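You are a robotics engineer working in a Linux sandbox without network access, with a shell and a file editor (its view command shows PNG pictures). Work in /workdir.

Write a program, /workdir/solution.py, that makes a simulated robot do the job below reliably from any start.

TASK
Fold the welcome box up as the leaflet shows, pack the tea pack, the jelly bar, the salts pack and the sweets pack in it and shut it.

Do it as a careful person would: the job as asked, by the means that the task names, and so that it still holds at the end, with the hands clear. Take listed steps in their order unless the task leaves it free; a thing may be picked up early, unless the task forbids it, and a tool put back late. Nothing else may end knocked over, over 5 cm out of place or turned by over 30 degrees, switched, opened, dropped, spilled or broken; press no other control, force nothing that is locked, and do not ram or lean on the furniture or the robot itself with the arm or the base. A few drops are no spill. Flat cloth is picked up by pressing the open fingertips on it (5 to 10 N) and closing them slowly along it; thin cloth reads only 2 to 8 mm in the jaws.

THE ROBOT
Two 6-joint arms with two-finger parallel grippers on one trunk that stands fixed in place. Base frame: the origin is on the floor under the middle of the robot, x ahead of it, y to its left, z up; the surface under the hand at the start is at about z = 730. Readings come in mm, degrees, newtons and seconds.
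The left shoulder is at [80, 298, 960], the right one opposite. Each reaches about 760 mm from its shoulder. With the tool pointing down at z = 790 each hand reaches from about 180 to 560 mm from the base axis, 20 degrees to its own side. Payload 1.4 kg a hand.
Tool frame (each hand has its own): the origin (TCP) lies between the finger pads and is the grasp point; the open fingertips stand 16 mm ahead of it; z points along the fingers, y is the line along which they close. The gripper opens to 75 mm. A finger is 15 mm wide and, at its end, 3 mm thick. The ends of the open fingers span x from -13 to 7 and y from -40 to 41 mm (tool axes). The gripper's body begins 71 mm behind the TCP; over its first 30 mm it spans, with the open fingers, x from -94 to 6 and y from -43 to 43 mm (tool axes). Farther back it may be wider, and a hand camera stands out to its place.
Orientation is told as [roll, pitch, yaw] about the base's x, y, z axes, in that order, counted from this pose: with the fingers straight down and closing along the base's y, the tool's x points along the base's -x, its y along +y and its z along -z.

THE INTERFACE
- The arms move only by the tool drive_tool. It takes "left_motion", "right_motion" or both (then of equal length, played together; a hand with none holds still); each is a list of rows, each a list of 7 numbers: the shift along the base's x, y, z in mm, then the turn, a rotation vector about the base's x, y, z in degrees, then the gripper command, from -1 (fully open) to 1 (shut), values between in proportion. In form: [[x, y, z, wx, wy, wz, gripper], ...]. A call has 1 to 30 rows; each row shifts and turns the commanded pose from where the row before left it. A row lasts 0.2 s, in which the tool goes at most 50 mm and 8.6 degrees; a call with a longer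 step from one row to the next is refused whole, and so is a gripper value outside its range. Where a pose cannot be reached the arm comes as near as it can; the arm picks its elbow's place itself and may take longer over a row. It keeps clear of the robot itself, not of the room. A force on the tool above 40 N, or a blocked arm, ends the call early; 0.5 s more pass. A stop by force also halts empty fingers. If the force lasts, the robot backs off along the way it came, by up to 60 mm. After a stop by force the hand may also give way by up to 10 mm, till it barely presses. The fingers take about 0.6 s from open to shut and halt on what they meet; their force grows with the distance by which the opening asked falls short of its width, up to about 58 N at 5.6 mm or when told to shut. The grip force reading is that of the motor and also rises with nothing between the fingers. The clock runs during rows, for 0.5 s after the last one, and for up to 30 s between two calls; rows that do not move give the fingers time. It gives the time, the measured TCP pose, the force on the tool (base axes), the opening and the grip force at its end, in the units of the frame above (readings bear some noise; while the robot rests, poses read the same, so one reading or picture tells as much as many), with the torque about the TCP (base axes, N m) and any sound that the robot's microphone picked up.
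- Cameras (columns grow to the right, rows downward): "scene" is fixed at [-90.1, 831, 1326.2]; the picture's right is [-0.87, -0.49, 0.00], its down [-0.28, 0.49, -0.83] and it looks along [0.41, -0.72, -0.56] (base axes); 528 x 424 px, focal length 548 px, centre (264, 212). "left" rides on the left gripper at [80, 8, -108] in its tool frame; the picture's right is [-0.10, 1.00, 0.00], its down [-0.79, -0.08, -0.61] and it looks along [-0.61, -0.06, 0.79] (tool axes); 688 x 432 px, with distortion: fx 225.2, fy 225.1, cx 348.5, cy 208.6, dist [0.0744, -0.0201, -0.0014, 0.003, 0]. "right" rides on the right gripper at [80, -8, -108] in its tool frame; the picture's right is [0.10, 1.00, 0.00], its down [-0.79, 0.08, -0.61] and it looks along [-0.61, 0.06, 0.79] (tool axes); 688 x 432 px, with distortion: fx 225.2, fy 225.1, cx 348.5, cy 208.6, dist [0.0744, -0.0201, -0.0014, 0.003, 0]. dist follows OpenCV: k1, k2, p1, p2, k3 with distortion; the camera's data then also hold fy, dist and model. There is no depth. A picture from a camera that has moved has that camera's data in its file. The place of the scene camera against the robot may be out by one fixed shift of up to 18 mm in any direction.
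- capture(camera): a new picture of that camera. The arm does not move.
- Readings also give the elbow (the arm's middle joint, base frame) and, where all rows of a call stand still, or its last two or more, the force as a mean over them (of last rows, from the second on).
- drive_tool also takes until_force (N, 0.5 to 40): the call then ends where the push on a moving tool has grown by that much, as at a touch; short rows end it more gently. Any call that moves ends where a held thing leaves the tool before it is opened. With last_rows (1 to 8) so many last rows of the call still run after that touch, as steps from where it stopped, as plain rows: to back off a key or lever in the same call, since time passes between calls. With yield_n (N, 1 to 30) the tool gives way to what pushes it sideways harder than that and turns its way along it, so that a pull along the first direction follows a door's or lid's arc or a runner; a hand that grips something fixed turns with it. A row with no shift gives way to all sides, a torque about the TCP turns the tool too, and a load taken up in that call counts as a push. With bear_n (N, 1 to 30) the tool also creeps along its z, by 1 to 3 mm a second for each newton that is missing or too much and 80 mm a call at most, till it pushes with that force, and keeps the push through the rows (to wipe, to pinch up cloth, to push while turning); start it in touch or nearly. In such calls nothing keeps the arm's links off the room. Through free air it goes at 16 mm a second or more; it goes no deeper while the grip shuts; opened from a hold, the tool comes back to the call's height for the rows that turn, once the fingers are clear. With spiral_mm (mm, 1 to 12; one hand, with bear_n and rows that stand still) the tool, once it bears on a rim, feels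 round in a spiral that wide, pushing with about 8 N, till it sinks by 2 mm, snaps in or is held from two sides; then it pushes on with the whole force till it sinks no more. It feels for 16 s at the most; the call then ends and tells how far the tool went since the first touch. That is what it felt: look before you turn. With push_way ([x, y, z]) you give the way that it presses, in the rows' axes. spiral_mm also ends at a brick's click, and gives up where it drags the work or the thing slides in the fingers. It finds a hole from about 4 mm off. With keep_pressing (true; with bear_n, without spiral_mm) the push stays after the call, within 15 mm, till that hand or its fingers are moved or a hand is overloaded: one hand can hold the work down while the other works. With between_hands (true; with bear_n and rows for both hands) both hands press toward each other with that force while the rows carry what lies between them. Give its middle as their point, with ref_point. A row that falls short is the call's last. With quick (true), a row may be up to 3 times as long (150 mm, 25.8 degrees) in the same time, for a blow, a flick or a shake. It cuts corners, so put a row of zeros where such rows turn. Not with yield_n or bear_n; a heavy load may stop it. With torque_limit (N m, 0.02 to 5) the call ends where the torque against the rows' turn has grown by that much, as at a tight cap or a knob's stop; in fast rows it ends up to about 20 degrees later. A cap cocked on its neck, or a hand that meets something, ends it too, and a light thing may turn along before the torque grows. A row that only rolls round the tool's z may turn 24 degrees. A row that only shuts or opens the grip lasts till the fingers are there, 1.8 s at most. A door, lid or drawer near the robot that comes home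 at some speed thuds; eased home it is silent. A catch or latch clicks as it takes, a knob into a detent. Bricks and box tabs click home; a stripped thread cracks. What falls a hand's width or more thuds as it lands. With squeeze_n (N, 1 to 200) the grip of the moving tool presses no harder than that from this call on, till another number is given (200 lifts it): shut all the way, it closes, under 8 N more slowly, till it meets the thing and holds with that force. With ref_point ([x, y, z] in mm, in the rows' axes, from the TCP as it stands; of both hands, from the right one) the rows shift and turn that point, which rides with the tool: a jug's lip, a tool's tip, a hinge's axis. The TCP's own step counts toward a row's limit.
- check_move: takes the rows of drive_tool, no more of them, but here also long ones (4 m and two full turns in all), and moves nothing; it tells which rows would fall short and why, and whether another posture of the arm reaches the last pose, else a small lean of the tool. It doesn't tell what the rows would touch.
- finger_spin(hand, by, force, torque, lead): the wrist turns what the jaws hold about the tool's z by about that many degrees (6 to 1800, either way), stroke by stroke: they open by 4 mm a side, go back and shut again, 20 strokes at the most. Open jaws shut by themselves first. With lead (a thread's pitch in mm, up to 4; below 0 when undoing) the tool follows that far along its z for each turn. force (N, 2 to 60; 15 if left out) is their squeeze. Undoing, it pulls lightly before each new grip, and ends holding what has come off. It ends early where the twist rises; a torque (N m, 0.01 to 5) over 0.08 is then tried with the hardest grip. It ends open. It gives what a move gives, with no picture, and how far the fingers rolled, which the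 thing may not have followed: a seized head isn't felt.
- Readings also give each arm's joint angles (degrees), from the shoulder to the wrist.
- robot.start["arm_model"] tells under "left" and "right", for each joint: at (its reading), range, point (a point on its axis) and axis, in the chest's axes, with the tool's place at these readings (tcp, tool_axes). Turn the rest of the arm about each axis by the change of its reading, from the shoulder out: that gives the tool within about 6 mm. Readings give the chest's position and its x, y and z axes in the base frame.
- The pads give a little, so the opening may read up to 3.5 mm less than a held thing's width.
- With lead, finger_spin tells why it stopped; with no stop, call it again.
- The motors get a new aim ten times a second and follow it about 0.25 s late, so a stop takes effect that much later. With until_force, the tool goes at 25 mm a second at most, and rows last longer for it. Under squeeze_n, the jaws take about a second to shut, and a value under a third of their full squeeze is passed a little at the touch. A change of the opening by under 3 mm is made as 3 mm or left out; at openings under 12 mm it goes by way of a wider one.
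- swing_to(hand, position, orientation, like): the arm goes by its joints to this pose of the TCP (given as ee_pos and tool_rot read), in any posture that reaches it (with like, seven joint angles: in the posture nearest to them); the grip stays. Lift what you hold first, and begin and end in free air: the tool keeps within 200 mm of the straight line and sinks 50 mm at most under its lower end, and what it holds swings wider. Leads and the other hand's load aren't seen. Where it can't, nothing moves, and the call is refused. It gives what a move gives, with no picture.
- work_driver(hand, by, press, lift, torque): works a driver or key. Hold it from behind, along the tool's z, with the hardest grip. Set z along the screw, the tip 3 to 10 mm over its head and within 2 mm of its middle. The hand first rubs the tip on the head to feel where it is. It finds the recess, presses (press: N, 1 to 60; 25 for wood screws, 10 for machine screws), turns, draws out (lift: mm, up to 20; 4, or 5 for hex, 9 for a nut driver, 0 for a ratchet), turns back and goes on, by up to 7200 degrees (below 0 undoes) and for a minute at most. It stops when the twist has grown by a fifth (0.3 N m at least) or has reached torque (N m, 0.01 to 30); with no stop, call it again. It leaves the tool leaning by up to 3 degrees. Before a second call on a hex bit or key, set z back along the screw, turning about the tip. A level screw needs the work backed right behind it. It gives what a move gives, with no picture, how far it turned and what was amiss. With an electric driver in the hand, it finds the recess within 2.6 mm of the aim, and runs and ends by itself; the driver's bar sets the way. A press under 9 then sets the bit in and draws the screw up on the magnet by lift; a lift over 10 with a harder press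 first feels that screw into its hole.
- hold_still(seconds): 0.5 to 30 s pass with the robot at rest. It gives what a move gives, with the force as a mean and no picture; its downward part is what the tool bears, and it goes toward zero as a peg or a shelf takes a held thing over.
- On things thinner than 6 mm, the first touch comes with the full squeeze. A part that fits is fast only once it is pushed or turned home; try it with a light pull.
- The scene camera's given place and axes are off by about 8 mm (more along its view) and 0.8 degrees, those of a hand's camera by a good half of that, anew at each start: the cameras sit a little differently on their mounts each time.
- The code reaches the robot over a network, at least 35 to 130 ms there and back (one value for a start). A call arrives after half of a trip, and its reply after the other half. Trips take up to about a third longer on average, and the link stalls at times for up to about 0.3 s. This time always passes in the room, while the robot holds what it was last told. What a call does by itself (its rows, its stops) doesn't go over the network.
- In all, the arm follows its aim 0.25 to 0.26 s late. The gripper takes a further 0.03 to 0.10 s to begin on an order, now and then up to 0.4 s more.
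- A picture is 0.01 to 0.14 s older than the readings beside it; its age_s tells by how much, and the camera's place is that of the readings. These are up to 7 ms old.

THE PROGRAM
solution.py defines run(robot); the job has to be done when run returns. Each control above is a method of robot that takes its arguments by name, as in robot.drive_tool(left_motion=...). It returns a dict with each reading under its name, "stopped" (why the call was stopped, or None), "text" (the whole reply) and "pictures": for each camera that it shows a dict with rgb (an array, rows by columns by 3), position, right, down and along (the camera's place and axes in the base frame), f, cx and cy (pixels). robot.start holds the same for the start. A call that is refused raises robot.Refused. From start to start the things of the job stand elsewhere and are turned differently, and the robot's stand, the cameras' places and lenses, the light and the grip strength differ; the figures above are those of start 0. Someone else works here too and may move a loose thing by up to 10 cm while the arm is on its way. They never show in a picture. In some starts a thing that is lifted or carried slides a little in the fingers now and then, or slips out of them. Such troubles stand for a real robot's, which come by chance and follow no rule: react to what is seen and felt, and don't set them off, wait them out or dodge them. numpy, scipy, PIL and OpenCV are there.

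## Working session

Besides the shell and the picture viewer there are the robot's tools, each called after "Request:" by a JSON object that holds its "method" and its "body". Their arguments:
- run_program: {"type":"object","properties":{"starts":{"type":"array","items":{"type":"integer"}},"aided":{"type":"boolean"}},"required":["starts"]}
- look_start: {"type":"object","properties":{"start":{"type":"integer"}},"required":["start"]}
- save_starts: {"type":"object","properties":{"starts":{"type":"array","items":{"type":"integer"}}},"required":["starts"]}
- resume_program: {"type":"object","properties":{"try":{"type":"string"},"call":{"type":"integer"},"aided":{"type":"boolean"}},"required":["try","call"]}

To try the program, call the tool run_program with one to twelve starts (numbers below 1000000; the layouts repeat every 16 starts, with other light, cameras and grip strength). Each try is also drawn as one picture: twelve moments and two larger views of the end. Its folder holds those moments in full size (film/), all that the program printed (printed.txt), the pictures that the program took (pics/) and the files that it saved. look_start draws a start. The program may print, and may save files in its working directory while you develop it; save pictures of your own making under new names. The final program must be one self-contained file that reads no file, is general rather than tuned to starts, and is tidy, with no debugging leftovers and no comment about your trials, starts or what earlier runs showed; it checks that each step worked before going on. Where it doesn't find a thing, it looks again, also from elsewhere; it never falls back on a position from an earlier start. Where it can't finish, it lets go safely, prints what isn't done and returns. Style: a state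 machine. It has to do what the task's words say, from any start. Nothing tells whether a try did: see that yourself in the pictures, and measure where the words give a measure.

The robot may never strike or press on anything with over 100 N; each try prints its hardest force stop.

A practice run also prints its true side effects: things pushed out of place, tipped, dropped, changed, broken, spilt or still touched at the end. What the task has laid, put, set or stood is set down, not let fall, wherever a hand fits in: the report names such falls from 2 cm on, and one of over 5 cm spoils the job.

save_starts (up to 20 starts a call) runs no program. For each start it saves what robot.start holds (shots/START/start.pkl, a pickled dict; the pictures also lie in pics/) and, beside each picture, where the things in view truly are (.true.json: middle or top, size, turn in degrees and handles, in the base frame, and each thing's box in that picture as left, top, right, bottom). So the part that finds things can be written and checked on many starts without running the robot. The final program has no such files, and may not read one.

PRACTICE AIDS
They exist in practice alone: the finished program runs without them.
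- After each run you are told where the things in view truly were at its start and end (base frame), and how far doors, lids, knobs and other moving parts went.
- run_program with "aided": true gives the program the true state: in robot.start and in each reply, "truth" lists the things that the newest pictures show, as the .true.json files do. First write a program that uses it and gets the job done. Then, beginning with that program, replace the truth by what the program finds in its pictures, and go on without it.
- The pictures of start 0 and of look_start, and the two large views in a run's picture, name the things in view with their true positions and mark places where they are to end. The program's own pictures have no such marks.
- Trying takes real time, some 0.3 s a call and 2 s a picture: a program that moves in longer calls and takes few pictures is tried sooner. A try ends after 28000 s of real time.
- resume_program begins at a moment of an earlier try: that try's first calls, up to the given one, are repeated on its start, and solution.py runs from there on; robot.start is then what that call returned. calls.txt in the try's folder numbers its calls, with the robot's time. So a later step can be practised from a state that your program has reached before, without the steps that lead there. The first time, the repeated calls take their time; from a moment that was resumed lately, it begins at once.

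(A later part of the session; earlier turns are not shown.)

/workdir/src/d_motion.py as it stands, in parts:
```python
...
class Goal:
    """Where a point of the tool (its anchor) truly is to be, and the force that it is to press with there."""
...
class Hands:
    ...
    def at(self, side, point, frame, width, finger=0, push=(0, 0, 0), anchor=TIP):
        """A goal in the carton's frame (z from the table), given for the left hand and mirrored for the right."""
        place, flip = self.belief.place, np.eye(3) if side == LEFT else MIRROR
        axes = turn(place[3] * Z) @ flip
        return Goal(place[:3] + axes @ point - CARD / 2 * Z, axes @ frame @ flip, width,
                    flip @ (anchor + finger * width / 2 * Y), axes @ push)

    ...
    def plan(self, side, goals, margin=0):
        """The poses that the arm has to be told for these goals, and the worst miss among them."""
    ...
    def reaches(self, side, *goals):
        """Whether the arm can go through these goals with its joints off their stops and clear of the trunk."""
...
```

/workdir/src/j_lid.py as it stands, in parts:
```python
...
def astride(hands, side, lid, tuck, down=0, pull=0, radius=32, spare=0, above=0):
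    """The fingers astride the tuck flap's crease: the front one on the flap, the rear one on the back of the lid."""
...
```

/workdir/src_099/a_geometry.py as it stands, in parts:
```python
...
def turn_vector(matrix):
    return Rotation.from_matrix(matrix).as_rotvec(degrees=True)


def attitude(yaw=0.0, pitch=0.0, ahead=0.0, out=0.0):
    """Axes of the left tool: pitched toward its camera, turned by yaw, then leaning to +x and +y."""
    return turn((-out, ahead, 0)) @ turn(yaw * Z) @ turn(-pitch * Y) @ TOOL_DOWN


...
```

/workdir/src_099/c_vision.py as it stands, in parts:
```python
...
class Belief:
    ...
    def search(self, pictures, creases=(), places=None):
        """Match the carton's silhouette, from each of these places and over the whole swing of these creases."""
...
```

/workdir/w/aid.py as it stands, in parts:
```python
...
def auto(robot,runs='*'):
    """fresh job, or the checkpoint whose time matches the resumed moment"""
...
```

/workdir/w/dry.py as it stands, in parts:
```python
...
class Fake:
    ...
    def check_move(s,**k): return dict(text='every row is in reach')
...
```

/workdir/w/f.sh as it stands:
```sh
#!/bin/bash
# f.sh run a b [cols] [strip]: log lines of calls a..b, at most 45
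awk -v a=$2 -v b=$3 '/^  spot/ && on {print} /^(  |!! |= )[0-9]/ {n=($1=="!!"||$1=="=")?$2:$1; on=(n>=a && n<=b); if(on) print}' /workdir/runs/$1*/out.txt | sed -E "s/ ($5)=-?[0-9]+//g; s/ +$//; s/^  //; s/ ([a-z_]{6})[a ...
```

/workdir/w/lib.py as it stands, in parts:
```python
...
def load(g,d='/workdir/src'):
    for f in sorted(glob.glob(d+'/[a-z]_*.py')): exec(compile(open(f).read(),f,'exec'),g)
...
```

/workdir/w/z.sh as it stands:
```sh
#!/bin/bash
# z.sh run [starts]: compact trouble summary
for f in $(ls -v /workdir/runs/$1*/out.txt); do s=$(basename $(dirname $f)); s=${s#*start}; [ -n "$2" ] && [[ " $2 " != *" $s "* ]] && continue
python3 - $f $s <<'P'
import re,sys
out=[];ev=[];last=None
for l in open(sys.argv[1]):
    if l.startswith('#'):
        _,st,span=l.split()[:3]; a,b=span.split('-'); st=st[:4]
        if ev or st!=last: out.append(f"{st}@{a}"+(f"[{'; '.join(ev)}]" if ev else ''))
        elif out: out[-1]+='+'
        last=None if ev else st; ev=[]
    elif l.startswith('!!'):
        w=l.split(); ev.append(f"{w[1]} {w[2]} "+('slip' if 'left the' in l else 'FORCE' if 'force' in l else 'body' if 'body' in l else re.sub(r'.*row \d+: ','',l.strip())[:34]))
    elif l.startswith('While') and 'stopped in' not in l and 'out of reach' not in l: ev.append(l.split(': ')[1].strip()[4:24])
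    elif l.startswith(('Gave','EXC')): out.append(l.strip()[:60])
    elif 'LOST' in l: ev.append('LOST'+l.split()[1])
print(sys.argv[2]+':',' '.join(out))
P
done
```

```bash
cd /workdir && bash w/z.sh 099 && python3 w/rl.py 099
```

```text
33: SURV@0 CLEA@6[14 set_aside:102 slip; pack isn't in the fi] SURV@19 CLEA@25+ ALIG@47++ BACK@93 FRON@125[156 lift_by_ear:69 slip] FRON@173 EARS@189+ SIDE@235+ LOCK@281+ PACK@394+++++ PACK@455[463 stow:118 slip; pack isn't in the fi] PACK@475[492 stow:121 slip] PACK@497[512 pick:62 FORCE] PACK@521[527 pick:62 FORCE] PACK@536+ WING@553+++ LID@616+
36: SURV@0 CLEA@6+ ALIG@28+ BACK@56 FRON@96+ EARS@157+ SIDE@203+ LOCK@249+ PACK@362+++ PACK@396[pack isn't in the fi] PACK@410+++ WING@447++ LID@485+
46: SURV@0 CLEA@6+++ ALIG@50 ALIG@67[81 slide:93 FORCE] SURV@85 ALIG@91 BACK@101 FRON@133[164 lift_by_ear:69 slip] FRON@181 EARS@197+ SIDE@259+ LOCK@305+ PACK@418+++++++ WING@486++ LID@524+
47: SURV@0[LOST2; LOST5; LOST8] CLEA@12+ ALIG@34++ BACK@80[finger doesn't catch] BACK@115[finger doesn't catch] BACK@168[213 slide:87 FORCE] BACK@221[247 lift_by_ear:71 FORCE] BACK@256[303 bend_over:97 joint 4 at its end (1 is at the sh] FRON@311[360 lift_by_ear:70 slip; 365 lift_by_ear:71 FORCE] FRON@374+ EARS@418+ SIDE@464+ LOCK@510[559 roll_side:175 slip; 560 roll_side:175 slip] LOCK@584 PACK@634+ PACK@661[671 stow:121 slip] PACK@676+++++ WING@739++ LID@777+
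48: SURV@0 CLEA@6++ ALIG@39++ BACK@81 FRON@127+ EARS@187+ SIDE@233+ LOCK@279+ PACK@389+++++++ WING@457++ LID@505+
50: SURV@0 CLEA@6+ ALIG@28++ BACK@72 FRON@111[142 lift_by_ear:69 slip; 145 lift_by_ear:70 slip] FRON@161 EARS@177+ SIDE@223+ LOCK@269+ PACK@389++++++++ WING@463++ LID@501+
53: SURV@0 CLEA@6[12 draw_nearer:87 body] SURV@16 CLEA@22++ ALIG@50++ BACK@93 FRON@125+ EARS@185+ SIDE@231+ LOCK@277+ PACK@390+ PACK@407[413 draw_nearer:87 body; 417 withdraw:133 body] PACK@425+++++++ WING@494++ LID@532+
54: SURV@0 CLEA@6+++ ALIG@45++ BACK@88 FRON@128[161 lift_by_ear:70 slip] FRON@177 EARS@193+ SIDE@239+ LOCK@285+ PACK@398+++++++ WING@469++ LID@507+
56: SURV@0 CLEA@6+ ALIG@28++ BACK@72 FRON@111[142 lift_by_ear:69 slip] FRON@159 EARS@175+ SIDE@221+ LOCK@267+ PACK@380+++++++ WING@448+++ LID@507+
57: SURV@0 CLEA@6 CLEA@17[25 set_aside:102 slip; pack isn't in the fi] SURV@30 ALIG@36++++ BACK@114 FRON@146[181 lift_by_ear:71 FORCE] FRON@190+ EARS@250+ SIDE@296+ LOCK@342+ PACK@454+++++++ WING@522++ LID@560+
60: SURV@0 CLEA@6 ALIG@17+++ BACK@77 FRON@109[140 lift_by_ear:69 slip] FRON@157 EARS@173+ SIDE@235+ LOCK@281+ PACK@409+++++++ WING@477++ LID@515+
77: SURV@0 CLEA@6 CLEA@17[25 set_aside:102 slip; pack isn't in the fi] SURV@30 ALIG@36 BACK@48 FRON@87[118 lift_by_ear:69 slip] FRON@135 EARS@151+ SIDE@197+ LOCK@243+ PACK@363+++++++ WING@431++ LID@469[479 lead_tuck_in:129 the arm would meet the other arm; ; 482 withdraw:131 the arm would meet the other arm; ; 486 withdraw:133 the arm would meet the other arm; ] LID@492[502 lead_tuck_in:129 the arm would meet the other arm; ] LID@510[515 shove:106 body] LID@523[528 shove:106 body] LID@536[541 shove:106 body] LID@549[554 shove:106 body] Gave up: shutting the lid didn't work. Not done: shutting th
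099 33 303 R stand_b l(22 54 18)(-7 2 20) d 1 0 -1 T 18 33 44 59 74 78 90 > 76 104 FW 85 clk
099 33 354 L clamp_s r(0 91 20)(-2 -1 13) d 0 0 0 T 41 64 83 90 94 94 98 > 74 106 FW 87 clk
099 36 270 R stand_b l(26 57 20)(-7 3 20) d 0 1 -1 T 22 29 39 52 72 78 92 > 75 105 FW 86 clk
099 36 320 L clamp_s r(0 89 23)(0 0 11) d 0 0 0 T 25 42 56 70 76 95 96 > 74 107 FW 87 clk
099 46 327 R stand_b l(26 56 18)(-4 0 17) d 1 0 -1 T 22 42 60 72 81 90 91 > 74 107 FW 85 clk
099 46 376 L clamp_s r(1 92 21)(-3 0 12) d 0 0 0 T 22 30 46 65 75 78 95 > 74 106 FW 87 clk
099 47 532 R stand_b l(22 52 18)(-6 -1 19) d 0 1 0 T 13 22 27 35 46 58 70 > 71 109 FW 85 clk
099 47 591 L clamp_s r(1 92 22)(-1 0 14) d 0 0 0 T 19 28 40 53 68 66 90 > 73 107 FW 87 clk
099 48 300 R stand_b l(29 54 18)(-8 1 21) d 1 1 -1 T 30 51 74 78 87 94 94 > 72 108 FW 86 clk
099 48 349 L clamp_s r(0 88 22)(-1 0 13) d 1 0 1 T 35 55 86 92 94 94 97 > 74 106 FW 87 clk
099 50 290 R stand_b l(21 56 18)(-8 -2 19) d 0 2 0 T 24 36 49 66 80 89 91 > 73 108 FW 85 clk
099 50 341 L clamp_s r(0 90 21)(-1 0 13) d 0 0 0 T 22 32 48 61 72 73 95 > 72 109 FW 87 clk
099 53 298 R stand_b l(20 51 16)(-5 0 16) d 0 0 0 T 26 34 45 58 71 78 94 > 75 105 FW 86 clk
099 53 348 L clamp_s r(-1 91 22)(-1 1 10) d 0 0 0 T 38 64 85 88 93 94 94 > 72 108 FW 87 clk
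099 54 306 R stand_b l(21 52 20)(-6 1 18) d 0 0 0 T 25 44 57 73 89 92 93 > 76 104 FW 86 clk
099 54 354 L clamp_s r(3 94 21)(-2 1 14) d 0 0 0 T 23 31 39 53 74 80 95 > 74 106 FW 87 clk
099 56 288 R stand_b l(21 53 19)(-4 -1 16) d 0 0 0 T 23 43 66 75 88 92 94 > 82 98 FW 86 clk
099 56 336 L clamp_s r(1 93 20)(-2 -1 12) d 1 0 0 T 27 35 47 62 74 76 95 > 74 107 FW 87 clk
099 57 362 R stand_b l(21 56 18)(-8 1 20) d 1 0 0 T 21 35 48 69 79 90 92 > 74 106 FW 86 clk
099 57 412 L clamp_s r(0 93 21)(-4 -1 12) d 0 0 0 T 33 48 68 85 91 94 95 > 73 108 FW 87 clk
099 60 302 R stand_b l(19 53 16)(-3 -2 14) d 1 1 0 T 16 32 47 57 65 78 94 > 77 104 FW 86 clk
099 60 362 L clamp_s r(3 94 22)(0 1 11) d 0 -1 0 T 22 26 33 41 52 70 76 > 74 107 FW 87 clk
099 77 265 R stand_b l(18 53 20)(-7 0 17) d 0 1 -1 T 26 34 45 59 73 84 93 > 73 107 FW 86 clk
099 77 316 L clamp_s r(2 91 24)(-2 1 11) d 0 -1 0 T 20 29 33 41 49 59 70 > 74 106 FW 87 clk
```

```bash
cd /workdir && S='LLW|RLW|[LR][FB]E|[LR]OW|[LR]WT|[LR]IW|FW'; E=1 N=14 bash w/f.sh 099_start77 469 483 170 "$S"; E=1 N=12 bash w/f.sh 099_start77 497 516 170 "$S"; grep -h '^While' runs/099_start77/out.txt | tail -1 | cut -c1-300; for s in 33 36 46 47 48 50 53 54 56 57 60; do echo -n "$s: "; grep -E 'lead_tuck_in:13[12]|press_lid' runs/099_start$s/out.txt | sed -E 's/.*B\(([0-9]+).* LID=([0-9]+).*TF=([0-9]+).*/\2\/\3/; s/.*lead.*/-/; s/.*press.*/-/' | tr '\n' ' '; echo; done
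```

```text
469 park:20 l(-36 241 133) e(-1 1 3) F(-1 0 0) w58.7 | r(-33 238 130) e(2 1 0) F(0 0 -1) w58.9 B(383 -1 0)-9
470 back_u:142 l(156 18 64) e(-1 0 4) F(-2 0 0) w73.3 B(383 -1 0)-9 BW=90 TF=62
471 back_u:143 look l d (2 1 6) err (-1 2 1)
472 back_u:144 l(138 20 -3) e(-3 2 -3) F(1 -1 6) w73.4 B(378 -1 0)-6 BW=91
473 lid:400 r(-7 148 236) e(3 2 1) F(-2 0 0) w49.9 B(378 -1 0)-6 BW=91
474 lead_t:120 r(23 -2 223) e(2 2 1) F(-2 -1 -1) w49.9 B(378 -1 0)-6 BW=91 TF=62
475 lead_t:121 look r d (2 -2 1) err (-1 2 0)
476 lead_t:123 r(24 -3 190) e(3 3 -1) F(1 0 0) w46.9 B(378 -1 0)-6 BW=91 TF=62
479 lead_t:129 r(29 -2 172) e(5 2 17) F(1 1 2) w43.9 B(378 -1 0)-6 BW=91 TF=80
!! 479 lead_t:129  (3 -1 6) (1 1 2) row 3 (row 3: the arm would meet the other arm; short by 4.0 mm and 0.0 degrees)
482 withdr:131 l(109 17 2) e(3 0 1) F(2 -2 2) w73.3 B(378 -1 0)-6 BW=91 TF=66
!! 482 withdr:131  (2 -2 2) (0 0 0) row 2 (row 2: the arm would meet the other arm; short by 19.0 mm and 3.0 degrees)
483 withdr:131 l(106 20 3) e(-3 1 0) F(-1 0 2) w73.3 B(376 -1 0)-5 BW=91 TF=66

497 lead_t:120 r(17 -1 222) e(-3 0 0) F(-2 -2 -2) w50.1 B(353 0 0)8 BW=91 TF=62
498 lead_t:121 look r d (1 -2 1) err (-2 4 1)
499 lead_t:123 r(17 -1 188) e(-3 0 -3) F(2 1 1) w47.1 B(353 0 0)8 BW=91 TF=62
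502 lead_t:129 r(20 0 153) e(-2 -1 -1) F(1 0 1) w32.3 B(353 0 0)8 BW=91 LID=3 TF=114
!! 502 lead_t:129  (4 -1 6) (1 0 1) row 6 (row 6: the arm would meet the other arm; short by 5.0 mm and 0.0 degrees)
503 withdr:131 l(110 13 3) e(4 0 2) F(0 0 0) w73.8 B(353 0 0)8 BW=91 LID=4 TF=84
504 withdr:133 l(102 60 116) e(-10 9 -17) F(1 0 -2) w73.9 B(352 0 0)9 BW=91 LID=3 TF=83
505 withdr:131 r(39 7 169) e(0 0 1) F(1 0 1) B(352 0 0)9 BW=91 LID=3 TF=82
506 withdr:133 r(40 36 208) e(2 1 -2) F(1 1 0) B(352 0 0)9 BW=91 TF=63
507 inspec:61 l(-34 241 131) e(1 1 1) F(0 -1 0) w59.2 | r(-34 239 130) e(1 1 0) F(1 0 0) w61.0 B(344 2 0)14 TF=63
= 508 review 0.84  err (-3 2 1) TF~63/nan LLW~93/94 RLW~95/96
510 park:20 l(-35 242 131) e(-1 2 1) F(1 -1 0) w59.2 | r(-36 240 130) e(-1 0 0) F(-2 0 0) w61.0 B(344 2 0)14

While shutting the lid: a pose was out of reach
33: 8/117 14/116 26/112 40/109 51/108 61/107 61/104 77/110 77/110 83/96 92/88 
36: 10/113 14/114 24/113 37/114 49/113 59/112 67/112 75/112 77/111 81/97 91/89 
46: 9/115 15/115 26/113 38/111 47/110 58/109 66/104 75/104 77/103 84/96 91/88 
47: 6/123 12/121 19/118 33/116 43/116 55/115 62/113 71/116 71/116 83/96 91/89 
48: 8/116 13/118 21/118 35/117 47/115 59/113 69/106 74/107 74/108 82/97 91/89 
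50: 8/116 14/116 23/114 38/111 50/108 60/108 61/104 78/110 78/110 80/98 91/89 
53: 10/116 16/117 27/114 40/111 52/110 59/109 66/109 75/106 75/106 82/96 91/89 
54: 8/117 14/119 23/119 38/116 48/115 57/114 65/106 74/109 76/108 83/96 91/88 
56: 10/114 14/114 24/114 38/114 50/114 61/114 67/114 75/110 79/108 86/94 91/88 
57: 9/117 15/115 25/113 38/112 49/110 58/110 66/111 76/107 76/107 83/96 91/88 
60: 8/112 12/118 19/122 33/120 44/118 58/115 66/113 77/106 79/104 80/98 91/89 
```

```bash
cd /workdir && S='LLW|RLW|[LR][FB]E|[LR]OW|[LR]WT|[LR]IW|FW|BW'; for s in 33 50 47; do grep -E 'back_up:144|lead_tuck_in:13[1]' runs/099_start$s/out.txt | sed -E "s/ ($S)=-?[0-9]+//g; s/^ +[0-9]+ [a-z_]+:[0-9]+//" | head -9; echo; done; for s in 53 46 33 47 57; do grep -h -A1 -E '^!!.*(force|body|joint)' runs/099_start$s/out.txt | grep -E '^(!!|While)' | cut -c1-230; done
```

```text
 l(142 20 -4) e(1 2 -4) F(3 -1 7) B(364 11 0)1 
 r(12 2 146) e(3 -2 -2) F(0 1 4) w32.2 B(364 11 0)1 LID=8 TF=117 
 r(1 1 143) e(8 -2 1) F(1 1 2) w32.2 B(364 11 0)1 LID=14 TF=116 
 r(-16 0 132) e(8 -2 3) F(1 0 2) w35.4 B(364 11 0)1 LID=26 TF=112 
 r(-32 0 116) e(4 -2 2) F(0 0 3) w35.5 B(364 11 0)1 LID=40 TF=109 
 r(-42 0 100) e(0 -2 0) F(0 0 3) w35.5 B(364 11 0)1 LID=51 TF=108 
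 r(-47 2 82) e(-3 -4 -3) F(-1 0 2) w35.4 B(364 11 0)1 LID=61 TF=107 
 r(-48 1 78) e(-4 -5 5) F(-3 -1 6) w41.7 B(364 11 0)1 LID=61 TF=104 
 r(-46 -2 53) e(-3 -3 1) F(-3 -2 2) w49.4 B(365 11 0)1 LID=77 TF=110 

 l(140 18 -2) e(-1 0 -2) F(2 1 10) B(377 10 0)-2 
 r(11 0 148) e(1 0 -1) F(0 1 2) w31.9 B(377 10 0)-2 LID=8 TF=116 
 r(0 0 142) e(6 0 1) F(1 -1 3) w32.5 B(377 10 0)-2 LID=14 TF=116 
 r(-14 -1 133) e(8 1 5) F(1 1 2) w35.6 B(377 10 0)-2 LID=23 TF=114 
 r(-31 -1 117) e(3 1 4) F(-1 0 3) w35.8 B(377 10 0)-2 LID=38 TF=111 
 r(-41 2 100) e(-1 0 1) F(0 1 2) w35.8 B(377 10 0)-2 LID=50 TF=108 
 r(-46 1 85) e(-3 0 -1) F(-1 1 2) w35.6 B(378 10 0)-2 LID=60 TF=108 
 r(-48 1 78) e(-4 -1 7) F(-2 -1 5) w41.4 B(378 10 0)-2 LID=61 TF=104 
 r(-47 -1 52) e(-4 0 2) F(-2 0 2) w50.1 B(378 10 0)-2 LID=78 TF=110 

 l(140 19 -5) e(-1 1 -5) F(3 0 7) w73.1 B(367 -10 0)-4 
 r(11 1 141) e(3 -1 -6) F(0 0 1) w32.2 B(367 -10 0)-4 LID=6 TF=123 
 r(0 1 139) e(8 -2 -5) F(1 -1 2) w32.2 B(367 -10 0)-4 LID=12 TF=121 
 r(-13 -1 131) e(12 -1 -2) F(2 -1 3) w36.8 B(367 -10 0)-4 LID=19 TF=118 
 r(-29 -1 116) e(9 0 -2) F(2 1 3) w36.8 B(367 -10 0)-4 LID=33 TF=116 
 r(-38 -1 103) e(7 1 -1) F(1 1 1) w36.8 B(367 -10 0)-4 LID=43 TF=116 
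 r(-46 0 85) e(4 1 -3) F(0 0 2) w36.8 B(367 -10 0)-4 LID=55 TF=115 
 r(-48 -1 74) e(3 2 0) F(-1 1 2) w39.9 B(369 -9 0)-5 LID=62 TF=113 
 r(-47 -1 56) e(3 2 0) F(0 0 1) w49.0 B(369 -9 0)-5 LID=71 TF=116 

!! 12 draw_nearer:87  (0 0 0) (-1 1 10) row 2 (row 2: the arm would meet the robot's body; short by 14.0 mm and 0.0 degrees)
While clearing the packs from around the blank: a pose was out of reach
!! 413 draw_nearer:87  (0 0 13) (0 0 0) row 1 (row 1: the arm would meet the robot's body; short by 11.0 mm and 0.0 degrees)
While packing: a pose was out of reach
!! 417 withdraw:133  (0 0 0) (1 -1 0) row 3 (row 3: the arm would meet the robot's body; short by 15.0 mm and 0.0 degrees)
!! 81 slide:93 stopped in row 5 (left hand): the force on the tool passed its limit a (0 0 -1) (-1 -1 0) 
While sliding the blank into reach: stopped in row 5 (left hand): the force on the tool passed its limit at 40 N (the readings are from after the stop); the commanded pose is now the measured one
!! 512 pick:62 stopped in row 2 (right hand): the force on the tool passed its limit  (0 0 1) (-1 -1 0) 
While packing: stopped in row 2 (right hand): the force on the tool passed its limit at 40 N (the readings are from after the stop); the commanded pose is now the measured one
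!! 527 pick:62 stopped in row 2 (right hand): the force on the tool passed its limit  (0 0 0) (0 1 0) 
While packing: stopped in row 2 (right hand): the force on the tool passed its limit at 40 N (the readings are from after the stop); the commanded pose is now the measured one
!! 213 slide:87 stopped in row 6 (left hand): the force on the tool passed its limit a (-1 0 -1) (1 0 -1) 
While folding up the back wall: stopped in row 6 (left hand): the force on the tool passed its limit at 40 N (the readings are from after the stop); the commanded pose is now the measured one
!! 247 lift_by_ear:71 stopped in row 3 (right hand): the force on the tool passed its limit  (0 0 0) (0 -1 0) 
While folding up the back wall: stopped in row 3 (right hand): the force on the tool passed its limit at 40 N (the readings are from after the stop); the commanded pose is now the measured one
!! 303 bend_over:97  (0 0 0) (0 0 -1) row 4 (row 4: joint 4 at its end (1 is at the shoulder); short by 7.0 mm and 0.0 degrees)
While folding up the back wall: a pose was out of reach
!! 365 lift_by_ear:71 stopped in row 3 (left hand): the force on the tool passed its limit a (0 0 1) (1 -1 0) 
While folding up the front wall: stopped in row 3 (left hand): the force on the tool passed its limit at 40 N (the readings are from after the stop); the commanded pose is now the measured one
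!! 181 lift_by_ear:71 stopped in row 2 (left hand): the force on the tool passed its limit a (0 0 0) (0 1 1) 
While folding up the front wall: stopped in row 2 (left hand): the force on the tool passed its limit at 40 N (the readings are from after the stop); the commanded pose is now the measured one
```

```bash
cd /workdir && S='LLW|RLW|[LR]OW|[LR]WT|[LR]IW|LID|TF'; E=1 bash w/f.sh 099_start57 176 181 170 "$S"; E=1 bash w/f.sh 099_start47 243 247 170 "$S";  E=1 bash w/f.sh 099_start46 78 81 190 "$S"; E=1 bash w/f.sh 099_start47 210 213 190 "$S"; sed -n '69,72p' src/g_walls.py; grep -c . runs/099_start57/calls.txt; sed -n '179,182p' runs/099_start57/calls.txt | cut -c1-200
```

```text
176 lift_b:64 r(-89 115 3) e(3 0 -1) F(1 -2 3) w60.1 B(385 8 0)22 BW=68 RFE=21
177 lift_b:69 r(-84 107 11) e(3 -1 1) F(1 0 0) w4.0 B(385 8 0)22 BW=68 RFE=29
178 lift_b:70 r(-69 108 26) e(4 -2 -2) F(-1 -2 -3) w4.3 B(385 8 0)22 BW=68 FW=35 RBE=10 RFE=37
181 lift_b:71 r(-69 109 25) e(5 -2 -3) F(0 1 1) w1.2 B(385 9 0)22 BW=68 FW=40 RBE=10 RFE=34
!! 181 lift_b:71 stopped in row 2 (left hand): the force on the tool passed its limit a (0 0 0) (0 1 1)

243 lift_b:69 l(85 105 8) e(-1 0 -2) F(0 0 1) w3.5 B(313 -8 0)2 LBE=38
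244 lift_b:70 l(61 109 29) e(-11 3 1) F(1 1 -1) w4.5 B(314 -8 0)2 BW=32 LBE=45
247 lift_b:71 l(64 112 26) e(-9 6 -2) F(0 0 0) w1.0 B(313 -9 0)0 BW=37 LBE=38
!! 247 lift_b:71 stopped in row 3 (right hand): the force on the tool passed its limit  (0 0 0) (0 -1 0)

81 slide:93 l(-13 188 3) e(-3 3 2) F(0 0 -1) | r(9 178 4) e(18 8 3) F(-1 -1 0) B(306 11 0)9
!! 81 slide:93 stopped in row 5 (left hand): the force on the tool passed its limit a (0 0 -1) (-1 -1 0)

213 slide:87 l(-5 184 -1) e(5 -1 -3) F(-1 0 -1) | r(-10 185 1) e(0 0 -1) F(1 0 -1) B(312 -3 0)4
!! 213 slide:87 stopped in row 6 (left hand): the force on the tool passed its limit a (-1 0 -1) (1 0 -1)

    hands.move({side: [pose(0, width, finger=end) for width in (45, 30, 15, 4)]}, speed=25, rest=1)
    hands.move({side: [pose(wall, 4, lift=0.5 + wall / 13) for wall in (10, 20, 30, 42)]}, speed=60, rest=2)
    hands.move({side: [pose(42, 0, lift=3.5), pose(42, 0)]}, speed=60)
    let_go(hands, -side)
589
179 240.3 s drive_tool
180 242.6 s drive_tool
181 243.4 s swing_to
182 244.4 s drive_tool
```

```bash
cd /workdir && S='LLW|RLW|[LR][FB]E|[LR]OW|[LR]WT|[LR]IW|LID|TF|FW|BW'; E=1 N=60 bash w/f.sh 099_start33 484 536 130 "$S" | grep -vE 'park|inspec|view_'
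```

```text
484 hover:46 r(37 247 79) e(2 0 1) F(0 0 0) w59.8 B(366 8 0)-1
485 hover:47 look r d (1 0 2) err (2 -9 -2) LLW~29/-1
spot swe (393 -248 -2) 1.2 err (-7 -12 -4)
486 pick:62 r(39 245 33) e(2 0 2) F(1 0 0) w59.8 B(366 8 0)-1
487 pick:64 r(39 246 10) e(2 -1 2) F(0 0 1) w59.8 B(366 8 0)-1
488 pick:67 r(38 246 9) e(1 -1 1) F(0 1 0) w35.5 B(366 8 0)-1
489 pick:69 r(34 247 28) e(-3 -2 -4) F(0 0 -2) w35.5 B(366 8 0)-1
490 stow:118 r(-10 202 32) e(0 -2 -2) F(0 0 0) w35.5 B(366 8 0)-1
491 stow:119 look r d (0 -1 -1) err (2 -9 -2) LLW~29/-1
492 stow:121 r(-3 40 88) e(1 -2 1) F(0 0 0) w24.1 B(366 8 0)-1
!! 492 stow:121 stopped in row 6 (right hand): the held thing left the tool; the comma (-1 -1 1) (0 0 0)
493 stow:121 r(-3 38 88) e(1 0 1) F(1 0 0) B(366 8 0)-1
494 stow:122 r(2 38 41) e(0 1 1) F(1 1 0) B(366 8 0)-1
495 stow:123 r(2 38 28) e(0 1 1) F(0 0 0) B(366 8 0)-1
496 stow:125 r(1 38 27) e(-1 0 -1) F(0 0 0) w8.8 B(366 8 0)-1
497 stow:126 r(0 38 107) e(-2 -1 -3) F(0 0 -1) w8.8 B(366 8 0)-1
498 lies_i:131 r(-1 40 131) e(-2 -2 -4) F(0 0 0) w59.8 B(366 8 0)-1
499 lies_i:132 look r d (2 -2 -1) err (1 -9 -2)
spot swe (347 -128 1) 2.3 err (-6 -16 1)
508 hover:46 r(-11 127 80) e(2 1 2) F(0 0 0) w60.1 B(366 8 0)-1
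509 hover:47 look r d (1 0 0) err (1 -9 -2) LLW~29/-1
spot swe (349 -121 -2) 1.0 err (-4 -9 -2)
512 pick:62 r(-9 124 66) e(2 -3 34) F(-1 -1 0) w60.1 B(367 10 0)-1
!! 512 pick:62 stopped in row 2 (right hand): the force on the tool passed its limit  (0 0 1) (-1 -1 0)
513 withdr:131 l(-35 239 129) e(0 0 0) F(0 -1 0) w70.0 B(367 15 0)-1
514 withdr:133 l(-40 259 171) e(-2 0 -3) F(1 1 0) w70.0 B(367 15 0)-1
515 withdr:131 r(-25 126 76) e(0 0 0) F(0 0 0) B(367 15 0)-1
516 withdr:133 r(-41 149 127) e(-3 -1 -3) F(1 1 0) B(367 15 0)-1
= 518 review 0.73  err (3 -11 -2) LLW~37/-1 RLW~-18/-18
523 hover:46 r(-14 124 79) e(0 2 1) F(0 0 0) w60.0 B(367 15 0)-1
524 hover:47 look r d (1 -3 -1) err (2 -11 -3) LLW~37/-1
spot swe (349 -123 -3) 1.0 err (-4 -11 -3)
527 pick:62 r(-10 125 67) e(3 3 35) F(0 1 0) w59.8 B(368 17 0)-1
!! 527 pick:62 stopped in row 2 (right hand): the force on the tool passed its limit  (0 0 0) (0 1 0)
528 withdr:131 l(-35 238 129) e(0 0 0) F(1 0 0) w69.1 B(369 22 0)-1
529 withdr:133 l(-40 258 172) e(-1 0 -2) F(0 0 0) w69.1 B(369 22 0)-1
530 withdr:131 r(-25 127 75) e(0 0 0) F(0 0 0) B(369 22 0)-1
531 withdr:133 r(-38 149 127) e(0 -1 -3) F(0 1 0) B(369 22 0)-1
= 533 review 0.77  err (2 -12 -2) LLW~39/-1 RLW~-18/-18
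```

```bash
cd /workdir && S='LLW|RLW|[LR][FB]E|[LR]OW|[LR]WT|[LR]IW|LID|TF|FW|BW'; E=1 N=16 bash w/f.sh 099_start47 669 690 130 "$S" | grep -vE 'park|inspec|view_'; python3 - <<'E'
import pickle,glob,re
for s in (47,33):
  for f in sorted(glob.glob(f'/workdir/runs/099_start{s}/mark_*.pkl'),key=lambda f:int(re.search(r'_(\d+).pkl',f)[1])):
    m=pickle.load(open(f,'rb'))
    if s==47 and m['n'] in range(676,745) or s==33 and m['n'] in range(553,560):
        print(s,m['n'],[(k[:3],[round(x) for x in v['centre']],v.get('tilt')) for k,v in m['T'].items() if 'pack' in k or 'jelly' in k])
E
cat runs/099_start47/printed.txt | tail -3; ls runs/099_start47 | grep -v -E '^(p|o|r|mark_)[0-9]'
```

```text
669 stow:118 l(-11 202 32) e(-1 2 -2) F(0 0 0) w29.4 B(361 -12 0)-4
670 stow:119 look l d (1 0 0) err (5 9 2)
671 stow:121 l(-4 83 89) e(2 45 2) F(1 0 -1) w14.3 B(361 -12 0)-4
!! 671 stow:121 stopped in row 5 (left hand): the held thing left the tool; the comman (1 0 -1) (0 -1 1)
672 stow:121 l(-3 38 88) e(1 0 1) F(0 0 1) B(361 -12 0)-4
673 stow:122 l(3 37 42) e(1 -1 3) F(0 0 1) B(361 -12 0)-4
674 stow:123 l(3 37 28) e(1 -1 2) F(0 -1 0) B(361 -12 0)-4
675 stow:125 l(2 37 28) e(-1 1 0) F(0 0 0) w8.0 B(361 -12 0)-4
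676 stow:126 l(2 38 108) e(-1 1 -3) F(0 -1 0) w8.0 B(361 -12 0)-4
677 lies_i:131 l(0 39 132) e(0 1 -3) F(0 0 0) w59.5 B(361 -12 0)-4
678 lies_i:132 look l d (4 3 0) err (4 9 2)
spot jel (362 183 -3) 2.6 err (-1 15 0)
687 hover:46 l(-5 186 79) e(2 0 1) F(0 0 1) w54.6 B(361 -12 0)-4

47 676 [('tea', [373, 28, 740], 0), ('jel', [363, 168, 738], 0), ('sal', [468, -330, 738], 0), ('swe', [366, -332, 738], 0)]
47 699 [('tea', [373, 28, 740], 0), ('jel', [367, 27, 757], 0), ('sal', [468, -330, 738], 0), ('swe', [366, -332, 738], 0)]
47 702 [('tea', [373, 28, 740], 0), ('jel', [367, 27, 757], 0), ('sal', [468, -330, 738], 0), ('swe', [366, -332, 738], 0)]
47 716 [('tea', [373, 28, 740], 0), ('jel', [367, 27, 757], 0), ('sal', [368, -52, 740], 0), ('swe', [366, -332, 738], 0)]
47 719 [('tea', [373, 28, 740], 0), ('jel', [367, 27, 757], 0), ('sal', [368, -52, 740], 0), ('swe', [366, -332, 738], 0)]
47 736 [('tea', [373, 28, 740], 0), ('jel', [367, 27, 757], 0), ('sal', [368, -52, 740], 0), ('swe', [363, -51, 757], 0)]
47 739 [('tea', [373, 28, 740], 0), ('jel', [367, 27, 757], 0), ('sal', [368, -52, 740], 0), ('swe', [363, -51, 757], 0)]
33 553 [('tea', [376, 70, 740], 0), ('jel', [379, 68, 757], 0), ('sal', [371, -6, 740], 0), ('swe', [371, -15, 757], 0)]
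calls.txt
film
film.png
out.txt
pics
printed.txt
solution.py
```

```bash
cd /workdir && S='LLW|RLW|[LR]OW|[LR]WT|[LR]IW|LID|TF'; E=1 N=48 bash w/f.sh 099_start47 72 135 130 "$S" | grep -vE 'park|inspec|view_'
```

```text
72 align:222 look l d (0 2 1) err (-2 -3 1)
73 align:222 look r d (1 0 -3) err (-2 -2 1)
74 align:220 l(14 135 69) e(1 0 -1) F(0 -1 -1) | r(14 135 71) e(1 0 1) F(0 -1 0) B(339 4 0)2
75 align:222 look l d (1 0 -1) err (-3 -1 1)
76 align:222 look r d (-3 2 -1) err (0 -1 2)
77 align:220 l(22 95 49) e(1 0 -1) F(1 1 0) | r(22 94 51) e(1 1 1) F(1 0 0) B(339 4 0)2
78 align:222 look l d (1 3 -1) err (1 1 1)
79 align:222 look r d (4 -2 1) err (-1 2 1)
81 hold_d:31 l(-27 35 111) e(3 0 1) F(-1 1 1) B(339 4 0)2
82 hold_d:32 look l d (2 3 -2) err (-3 2 2)
83 hold_d:33 l(-27 34 21) e(3 -1 1) F(0 0 1) B(339 4 0)2
84 hold_d:34 l(-26 33 -3) e(4 -1 5) F(0 0 2) B(339 3 0)2
85 hold_d:35 l(-28 38 -6) e(1 3 -7) F(2 -3 9) B(339 4 0)2
86 pry_up:24 r(82 182 99) e(0 -1 4) F(-1 -1 1) w60.5 B(339 4 0)2
87 pry_up:26 r(81 153 32) e(-1 -2 2) F(-2 0 2) w60.5 B(339 4 0)2
88 pry_up:27 look r d (0 2 -1) err (-2 3 2)
89 pry_up:28 r(84 149 -3) e(2 1 -3) F(1 0 0) w60.5 B(339 4 0)2
90 pry_up:30 r(88 110 -2) e(4 29 0) F(0 -1 1) w60.5 B(339 4 0)2
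91 pry_up:33 r(88 111 -1) e(4 29 0) F(0 -1 0) w60.5 B(339 4 0)2
92 pry_up:34 r(91 108 14) e(7 33 8) F(1 0 -1) w60.5 B(339 4 0)2
93 pry_up:40 r(71 81 39) e(0 0 1) F(0 -1 0) w60.5 B(339 4 0)2
94 pry_up:26 r(82 151 33) e(0 0 4) F(0 1 0) w60.5 B(339 4 0)2
95 pry_up:27 look r d (0 1 -1) err (0 3 2)
96 pry_up:28 r(83 149 -4) e(1 1 -3) F(0 0 0) w60.5 B(339 4 0)2
97 pry_up:30 r(87 111 -3) e(3 28 -1) F(0 0 0) w60.5 B(339 4 0)2
98 pry_up:33 r(88 111 -1) e(4 29 1) F(-1 0 -1) w60.5 B(339 4 0)2
99 pry_up:34 r(91 109 14) e(7 32 9) F(0 0 -1) w60.5 B(339 4 0)2
100 pry_up:40 r(71 80 37) e(0 1 0) F(0 0 0) w60.5 B(339 4 0)2
101 pry_up:26 r(82 150 31) e(0 1 4) F(0 0 0) w60.5 B(339 5 0)2
102 pry_up:27 look r d (1 0 0) err (0 2 2)
103 pry_up:28 r(83 147 -5) e(1 2 -3) F(1 1 0) w60.5 B(339 5 0)2
104 pry_up:30 r(84 129 -6) e(2 11 -2) F(-1 -3 0) w60.5 B(338 8 0)3
105 pry_up:33 r(86 116 -5) e(2 24 0) F(0 0 0) w60.5 B(338 8 0)3
106 pry_up:34 r(90 109 11) e(6 32 8) F(1 1 0) w60.5 B(338 8 0)3
107 pry_up:40 r(71 82 34) e(1 0 0) F(-1 0 0) w60.5 B(338 8 0)3
108 withdr:131 l(-29 39 -3) e(3 -3 3) F(-1 0 2) B(339 8 0)3
109 withdr:133 l(-31 77 128) e(0 1 -2) F(1 0 0) B(339 8 0)3
110 withdr:131 r(71 82 34) e(0 0 0) F(0 -1 0) B(339 8 0)3
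111 withdr:133 r(59 108 130) e(1 1 -1) F(0 0 0) B(339 8 0)3
= 113 review 0.65  err (2 9 2)
120 slide:82 l(-8 185 112) e(2 0 1) F(-1 0 0) | r(-8 185 115) e(2 0 4) F(0 0 0) B(339 8 0)3
121 slide:84 look l d (1 1 -1) err (1 9 2)
122 slide:84 look r d (2 0 -1) err (0 9 2)
123 slide:86 l(-7 185 24) e(3 0 1) F(0 1 1) | r(-6 185 27) e(4 0 4) F(0 -1 0) B(339 8 0)3
124 slide:87 l(-8 186 -3) e(2 1 -4) F(1 -1 2) | r(-8 185 -4) e(2 0 -5) F(1 0 2) B(338 8 0)3
```

```bash
cd /workdir && cat > solution.py <<'EOT'
import sys; sys.path.insert(0,'/workdir/w')
from aid import *
@main
def run(robot):
    job=auto(robot,'095_start34'); hands=job.hands
    def row(side,goal):
        p=hands.plan(side,[goal])[0][0]; t=hands.arms[side].told
        return [*(p[0]-t[0]),*turn_vector(p[1]@t[1].T),-1]
    def chk(l,r):
        a,b=np.array(row(LEFT,l)),np.array(row(RIGHT,r)); z=[0]*6+[-1]
        t=robot.check_move(left_motion=[a.tolist(),z],right_motion=[z,b.tolist()])['text']
        if 'every row is in reach' in t: return '.'
        m=re.search(r'short by ([\d.]+)',t)
        return ('A' if 'other arm' in t else 'B' if 'body' in t else 'J')+(str(round(float(m[1]))) if m else '')
    def R(l,pitch,dz):
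        g=astride(hands,RIGHT,l,114,2.7,0.5)
        ahead=np.clip(33-l,-22,6)
        return Goal(g.point+vec(dz/2,0,-dz),hands.at(RIGHT,Z,attitude(-90,pitch,ahead),0).frame,g.width,g.anchor,g.push)
    for place in ((378,0,-7),(353,0,8)):
      hands.belief.place[[0,1,3]]=place
      for yaw,pitch,ahead,y in ((-90,42,5,18),(-90,42,12,18),(-90,47,5,18),(-90,42,5,28),(-90,46,10,22)):
        l=hands.at(LEFT,(BASE_X+10+OPEN,y,0),attitude(yaw,pitch,ahead),OPEN,1,(-1.6,0,-8))
        print(place,yaw,pitch,ahead,y,' | '.join(' '.join(chk(l,R(lid,p,30)) for lid in (0,12,25)) for p in (25,32,38)))
    for x,yaw in ((330,14),(344,14),(344,-14),(400,14),(400,-14),(420,0)):
        hands.belief.place[[0,1,3]]=x,0,yaw
        print(x,yaw,[(p,[int(hands.reaches(s,*(hands.at(s,(-2,96+off,z),attitude(0,p,0,35),0,0,-pu*Y,MID) for off,z,pu in ((70,70,0),(20,24,0),(0,24,3))))) for s in SIDES]) for p in (0,10,22)])
EOT
```

```text
(no output)
```

Request:
{"method": "resume_program", "body": {"try": "095_start34", "call": 534, "aided": true}}

```text
start 34: the program ran to its end; ended at 782 s after 122 calls; force stops 0; side effects: none; picture: runs/100_start34/film.png
truly, at the start (base frame, mm): welcome box middle [398.0, 131.0, 731.0], turned -99.0 degrees; tea pack middle [239.0, 445.0, 738.0], turned 133.0 degrees; welcome box inside top [402.0, 131.0, 732.0], turned -99.0 degrees; jelly bar middle [400.0, 489.0, 738.0], turned 78.0 degrees; salts pack middle [558.0, -172.0, 738.0], turned 18.0 degrees; sweets pack middle [467.0, -122.0, 738.0], turned -171.0 degrees; welcome box right front ear middle [299.0, 30.0, 731.0], turned to -0.0 degrees (shut 90.0, open 0.0); welcome box right inner wall middle [370.0, -50.0, 731.0], turned to 0.0 degrees (shut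 90.0, open 0.0); welcome box right wall top middle [375.0, -20.0, 731.0], turned to 0.0 degrees (shut 90.0, open 0.0); welcome box right outer wall middle [380.0, 11.0, 731.0], turned to -0.0 degrees (shut 90.0, open 0.0); welcome box left front ear middle [334.0, 258.0, 731.0], turned to -0.0 degrees (shut 90.0, open 0.0); welcome box front wall middle [315.0, 144.0, 731.0], turned to 0.0 degrees (shut 90.0, open 0.0); welcome box left outer wall middle [417.0, 252.0, 731.0], turned to -0.0 degrees (shut 90.0, open 0.0); welcome box left wall top middle [421.0, 282.0, 731.0], turned to 0.0 degrees (shut 90.0, open 0.0); welcome box left inner wall middle [426.0, 312.0, 731.0], turned to 0.0 degrees (shut 90.0, open 0.0); welcome box right back ear middle [462.0, 5.0, 731.0], turned to 0.0 degrees (shut 90.0, open 0.0)
truly, at the end (base frame, mm): welcome box middle [379.0, 7.0, 731.0], turned -91.0 degrees; tea pack middle [384.0, 47.0, 740.0], turned 178.0 degrees; welcome box inside top [383.0, 7.0, 732.0], turned -91.0 degrees; jelly bar middle [377.0, 47.0, 757.0], turned -1.0 degrees; salts pack middle [383.0, -33.0, 740.0], turned 0.0 degrees; sweets pack middle [383.0, -31.0, 757.0], turned 179.0 degrees; welcome box left lid wing middle [415.0, 90.0, 844.0], turned to 94.0 degrees (shut 90.0, open 0.0); welcome box right lid wing middle [412.0, -77.0, 844.0], turned to 94.4 degrees (shut 90.0, open 0.0); welcome box left wall top middle [381.0, 98.0, 788.0], turned to 87.7 degrees (shut 90.0, open 0.0); welcome box right wall top middle [377.0, -84.0, 788.0], turned to 89.3 degrees (shut 90.0, open 0.0); welcome box left outer wall middle [381.0, 101.0, 760.0], turned to 89.5 degrees (shut 90.0, open 0.0); welcome box right outer wall middle [376.0, -86.0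, 760.0], turned to 89.5 degrees (shut 90.0, open 0.0); welcome box left inner wall middle [380.0, 96.0, 760.0], turned to 92.3 degrees (shut 90.0, open 0.0); welcome box right inner wall middle [377.0, -82.0, 760.0], turned to 90.6 degrees (shut 90.0, open 0.0); welcome box left back ear middle [412.0, 97.0, 758.0], turned to 89.5 degrees (shut 90.0, open 0.0); welcome box right back ear middle [408.0, -85.0, 758.0], turned to 89.5 degrees (shut 90.0, open 0.0)
truly, parts that move: welcome box right front ear turns from 90 (shut) to 0 (open) degrees: -0 at the start, -0 to -0 on the way, -0 at the end; welcome box right inner wall turns from 90 (shut) to 0 (open) degrees: 0 at the start, 0 to 90.6 on the way, 90.6 at the end; welcome box right wall top turns from 90 (shut) to 0 (open) degrees: 0 at the start, 0 to 89.3 on the way, 89.3 at the end; welcome box right outer wall turns from 90 (shut) to 0 (open) degrees: -0 at the start, -0 to 89.5 on the way, 89.5 at the end; welcome box left front ear turns from 90 (shut) to 0 (open) degrees: -0 at the start, -0 to -0 on the way, -0 at the end; welcome box front wall turns from 90 (shut) to 0 (open) degrees: 0 at the start, 0 to 0 on the way, 0 at the end; welcome box left outer wall turns from 90 (shut) to 0 (open) degrees: -0 at the start, -0 to 89.5 on the way, 89.5 at the end; welcome box left wall top turns from 90 (shut) to 0 (open) degrees: 0 at the start, 0 to 87.7 on the way, 87.7 at the end
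```

```bash
cd /workdir && cat runs/100*/out.txt | cut -c1-150
```

```text
resume (np.float64(0.0), '/workdir/runs/095_start34/mark_534.pkl')
(378, 0, -7) -90 42 5 18 A4 . . | . . . | . . .
(378, 0, -7) -90 42 12 18 . . . | . . . | . . .
(378, 0, -7) -90 47 5 18 . . . | . . . | . . .
(378, 0, -7) -90 42 5 28 . . . | . . . | . . .
(378, 0, -7) -90 46 10 22 . . . | . . . | . . .
(353, 0, 8) -90 42 5 18 . . . | . . . | . . .
(353, 0, 8) -90 42 12 18 . . . | . . . | . . .
(353, 0, 8) -90 47 5 18 . . . | . . . | . . .
(353, 0, 8) -90 42 5 28 . . . | . . . | . . .
(353, 0, 8) -90 46 10 22 . . . | . . . | . . .
330 14 [(0, [1, 1]), (10, [0, 1]), (22, [0, 1])]
344 14 [(0, [1, 1]), (10, [0, 1]), (22, [0, 1])]
344 -14 [(0, [1, 1]), (10, [1, 0]), (22, [1, 0])]
400 14 [(0, [1, 1]), (10, [1, 1]), (22, [1, 1])]
400 -14 [(0, [1, 1]), (10, [1, 1]), (22, [1, 1])]
420 0 [(0, [1, 1]), (10, [1, 1]), (22, [1, 1])]
```

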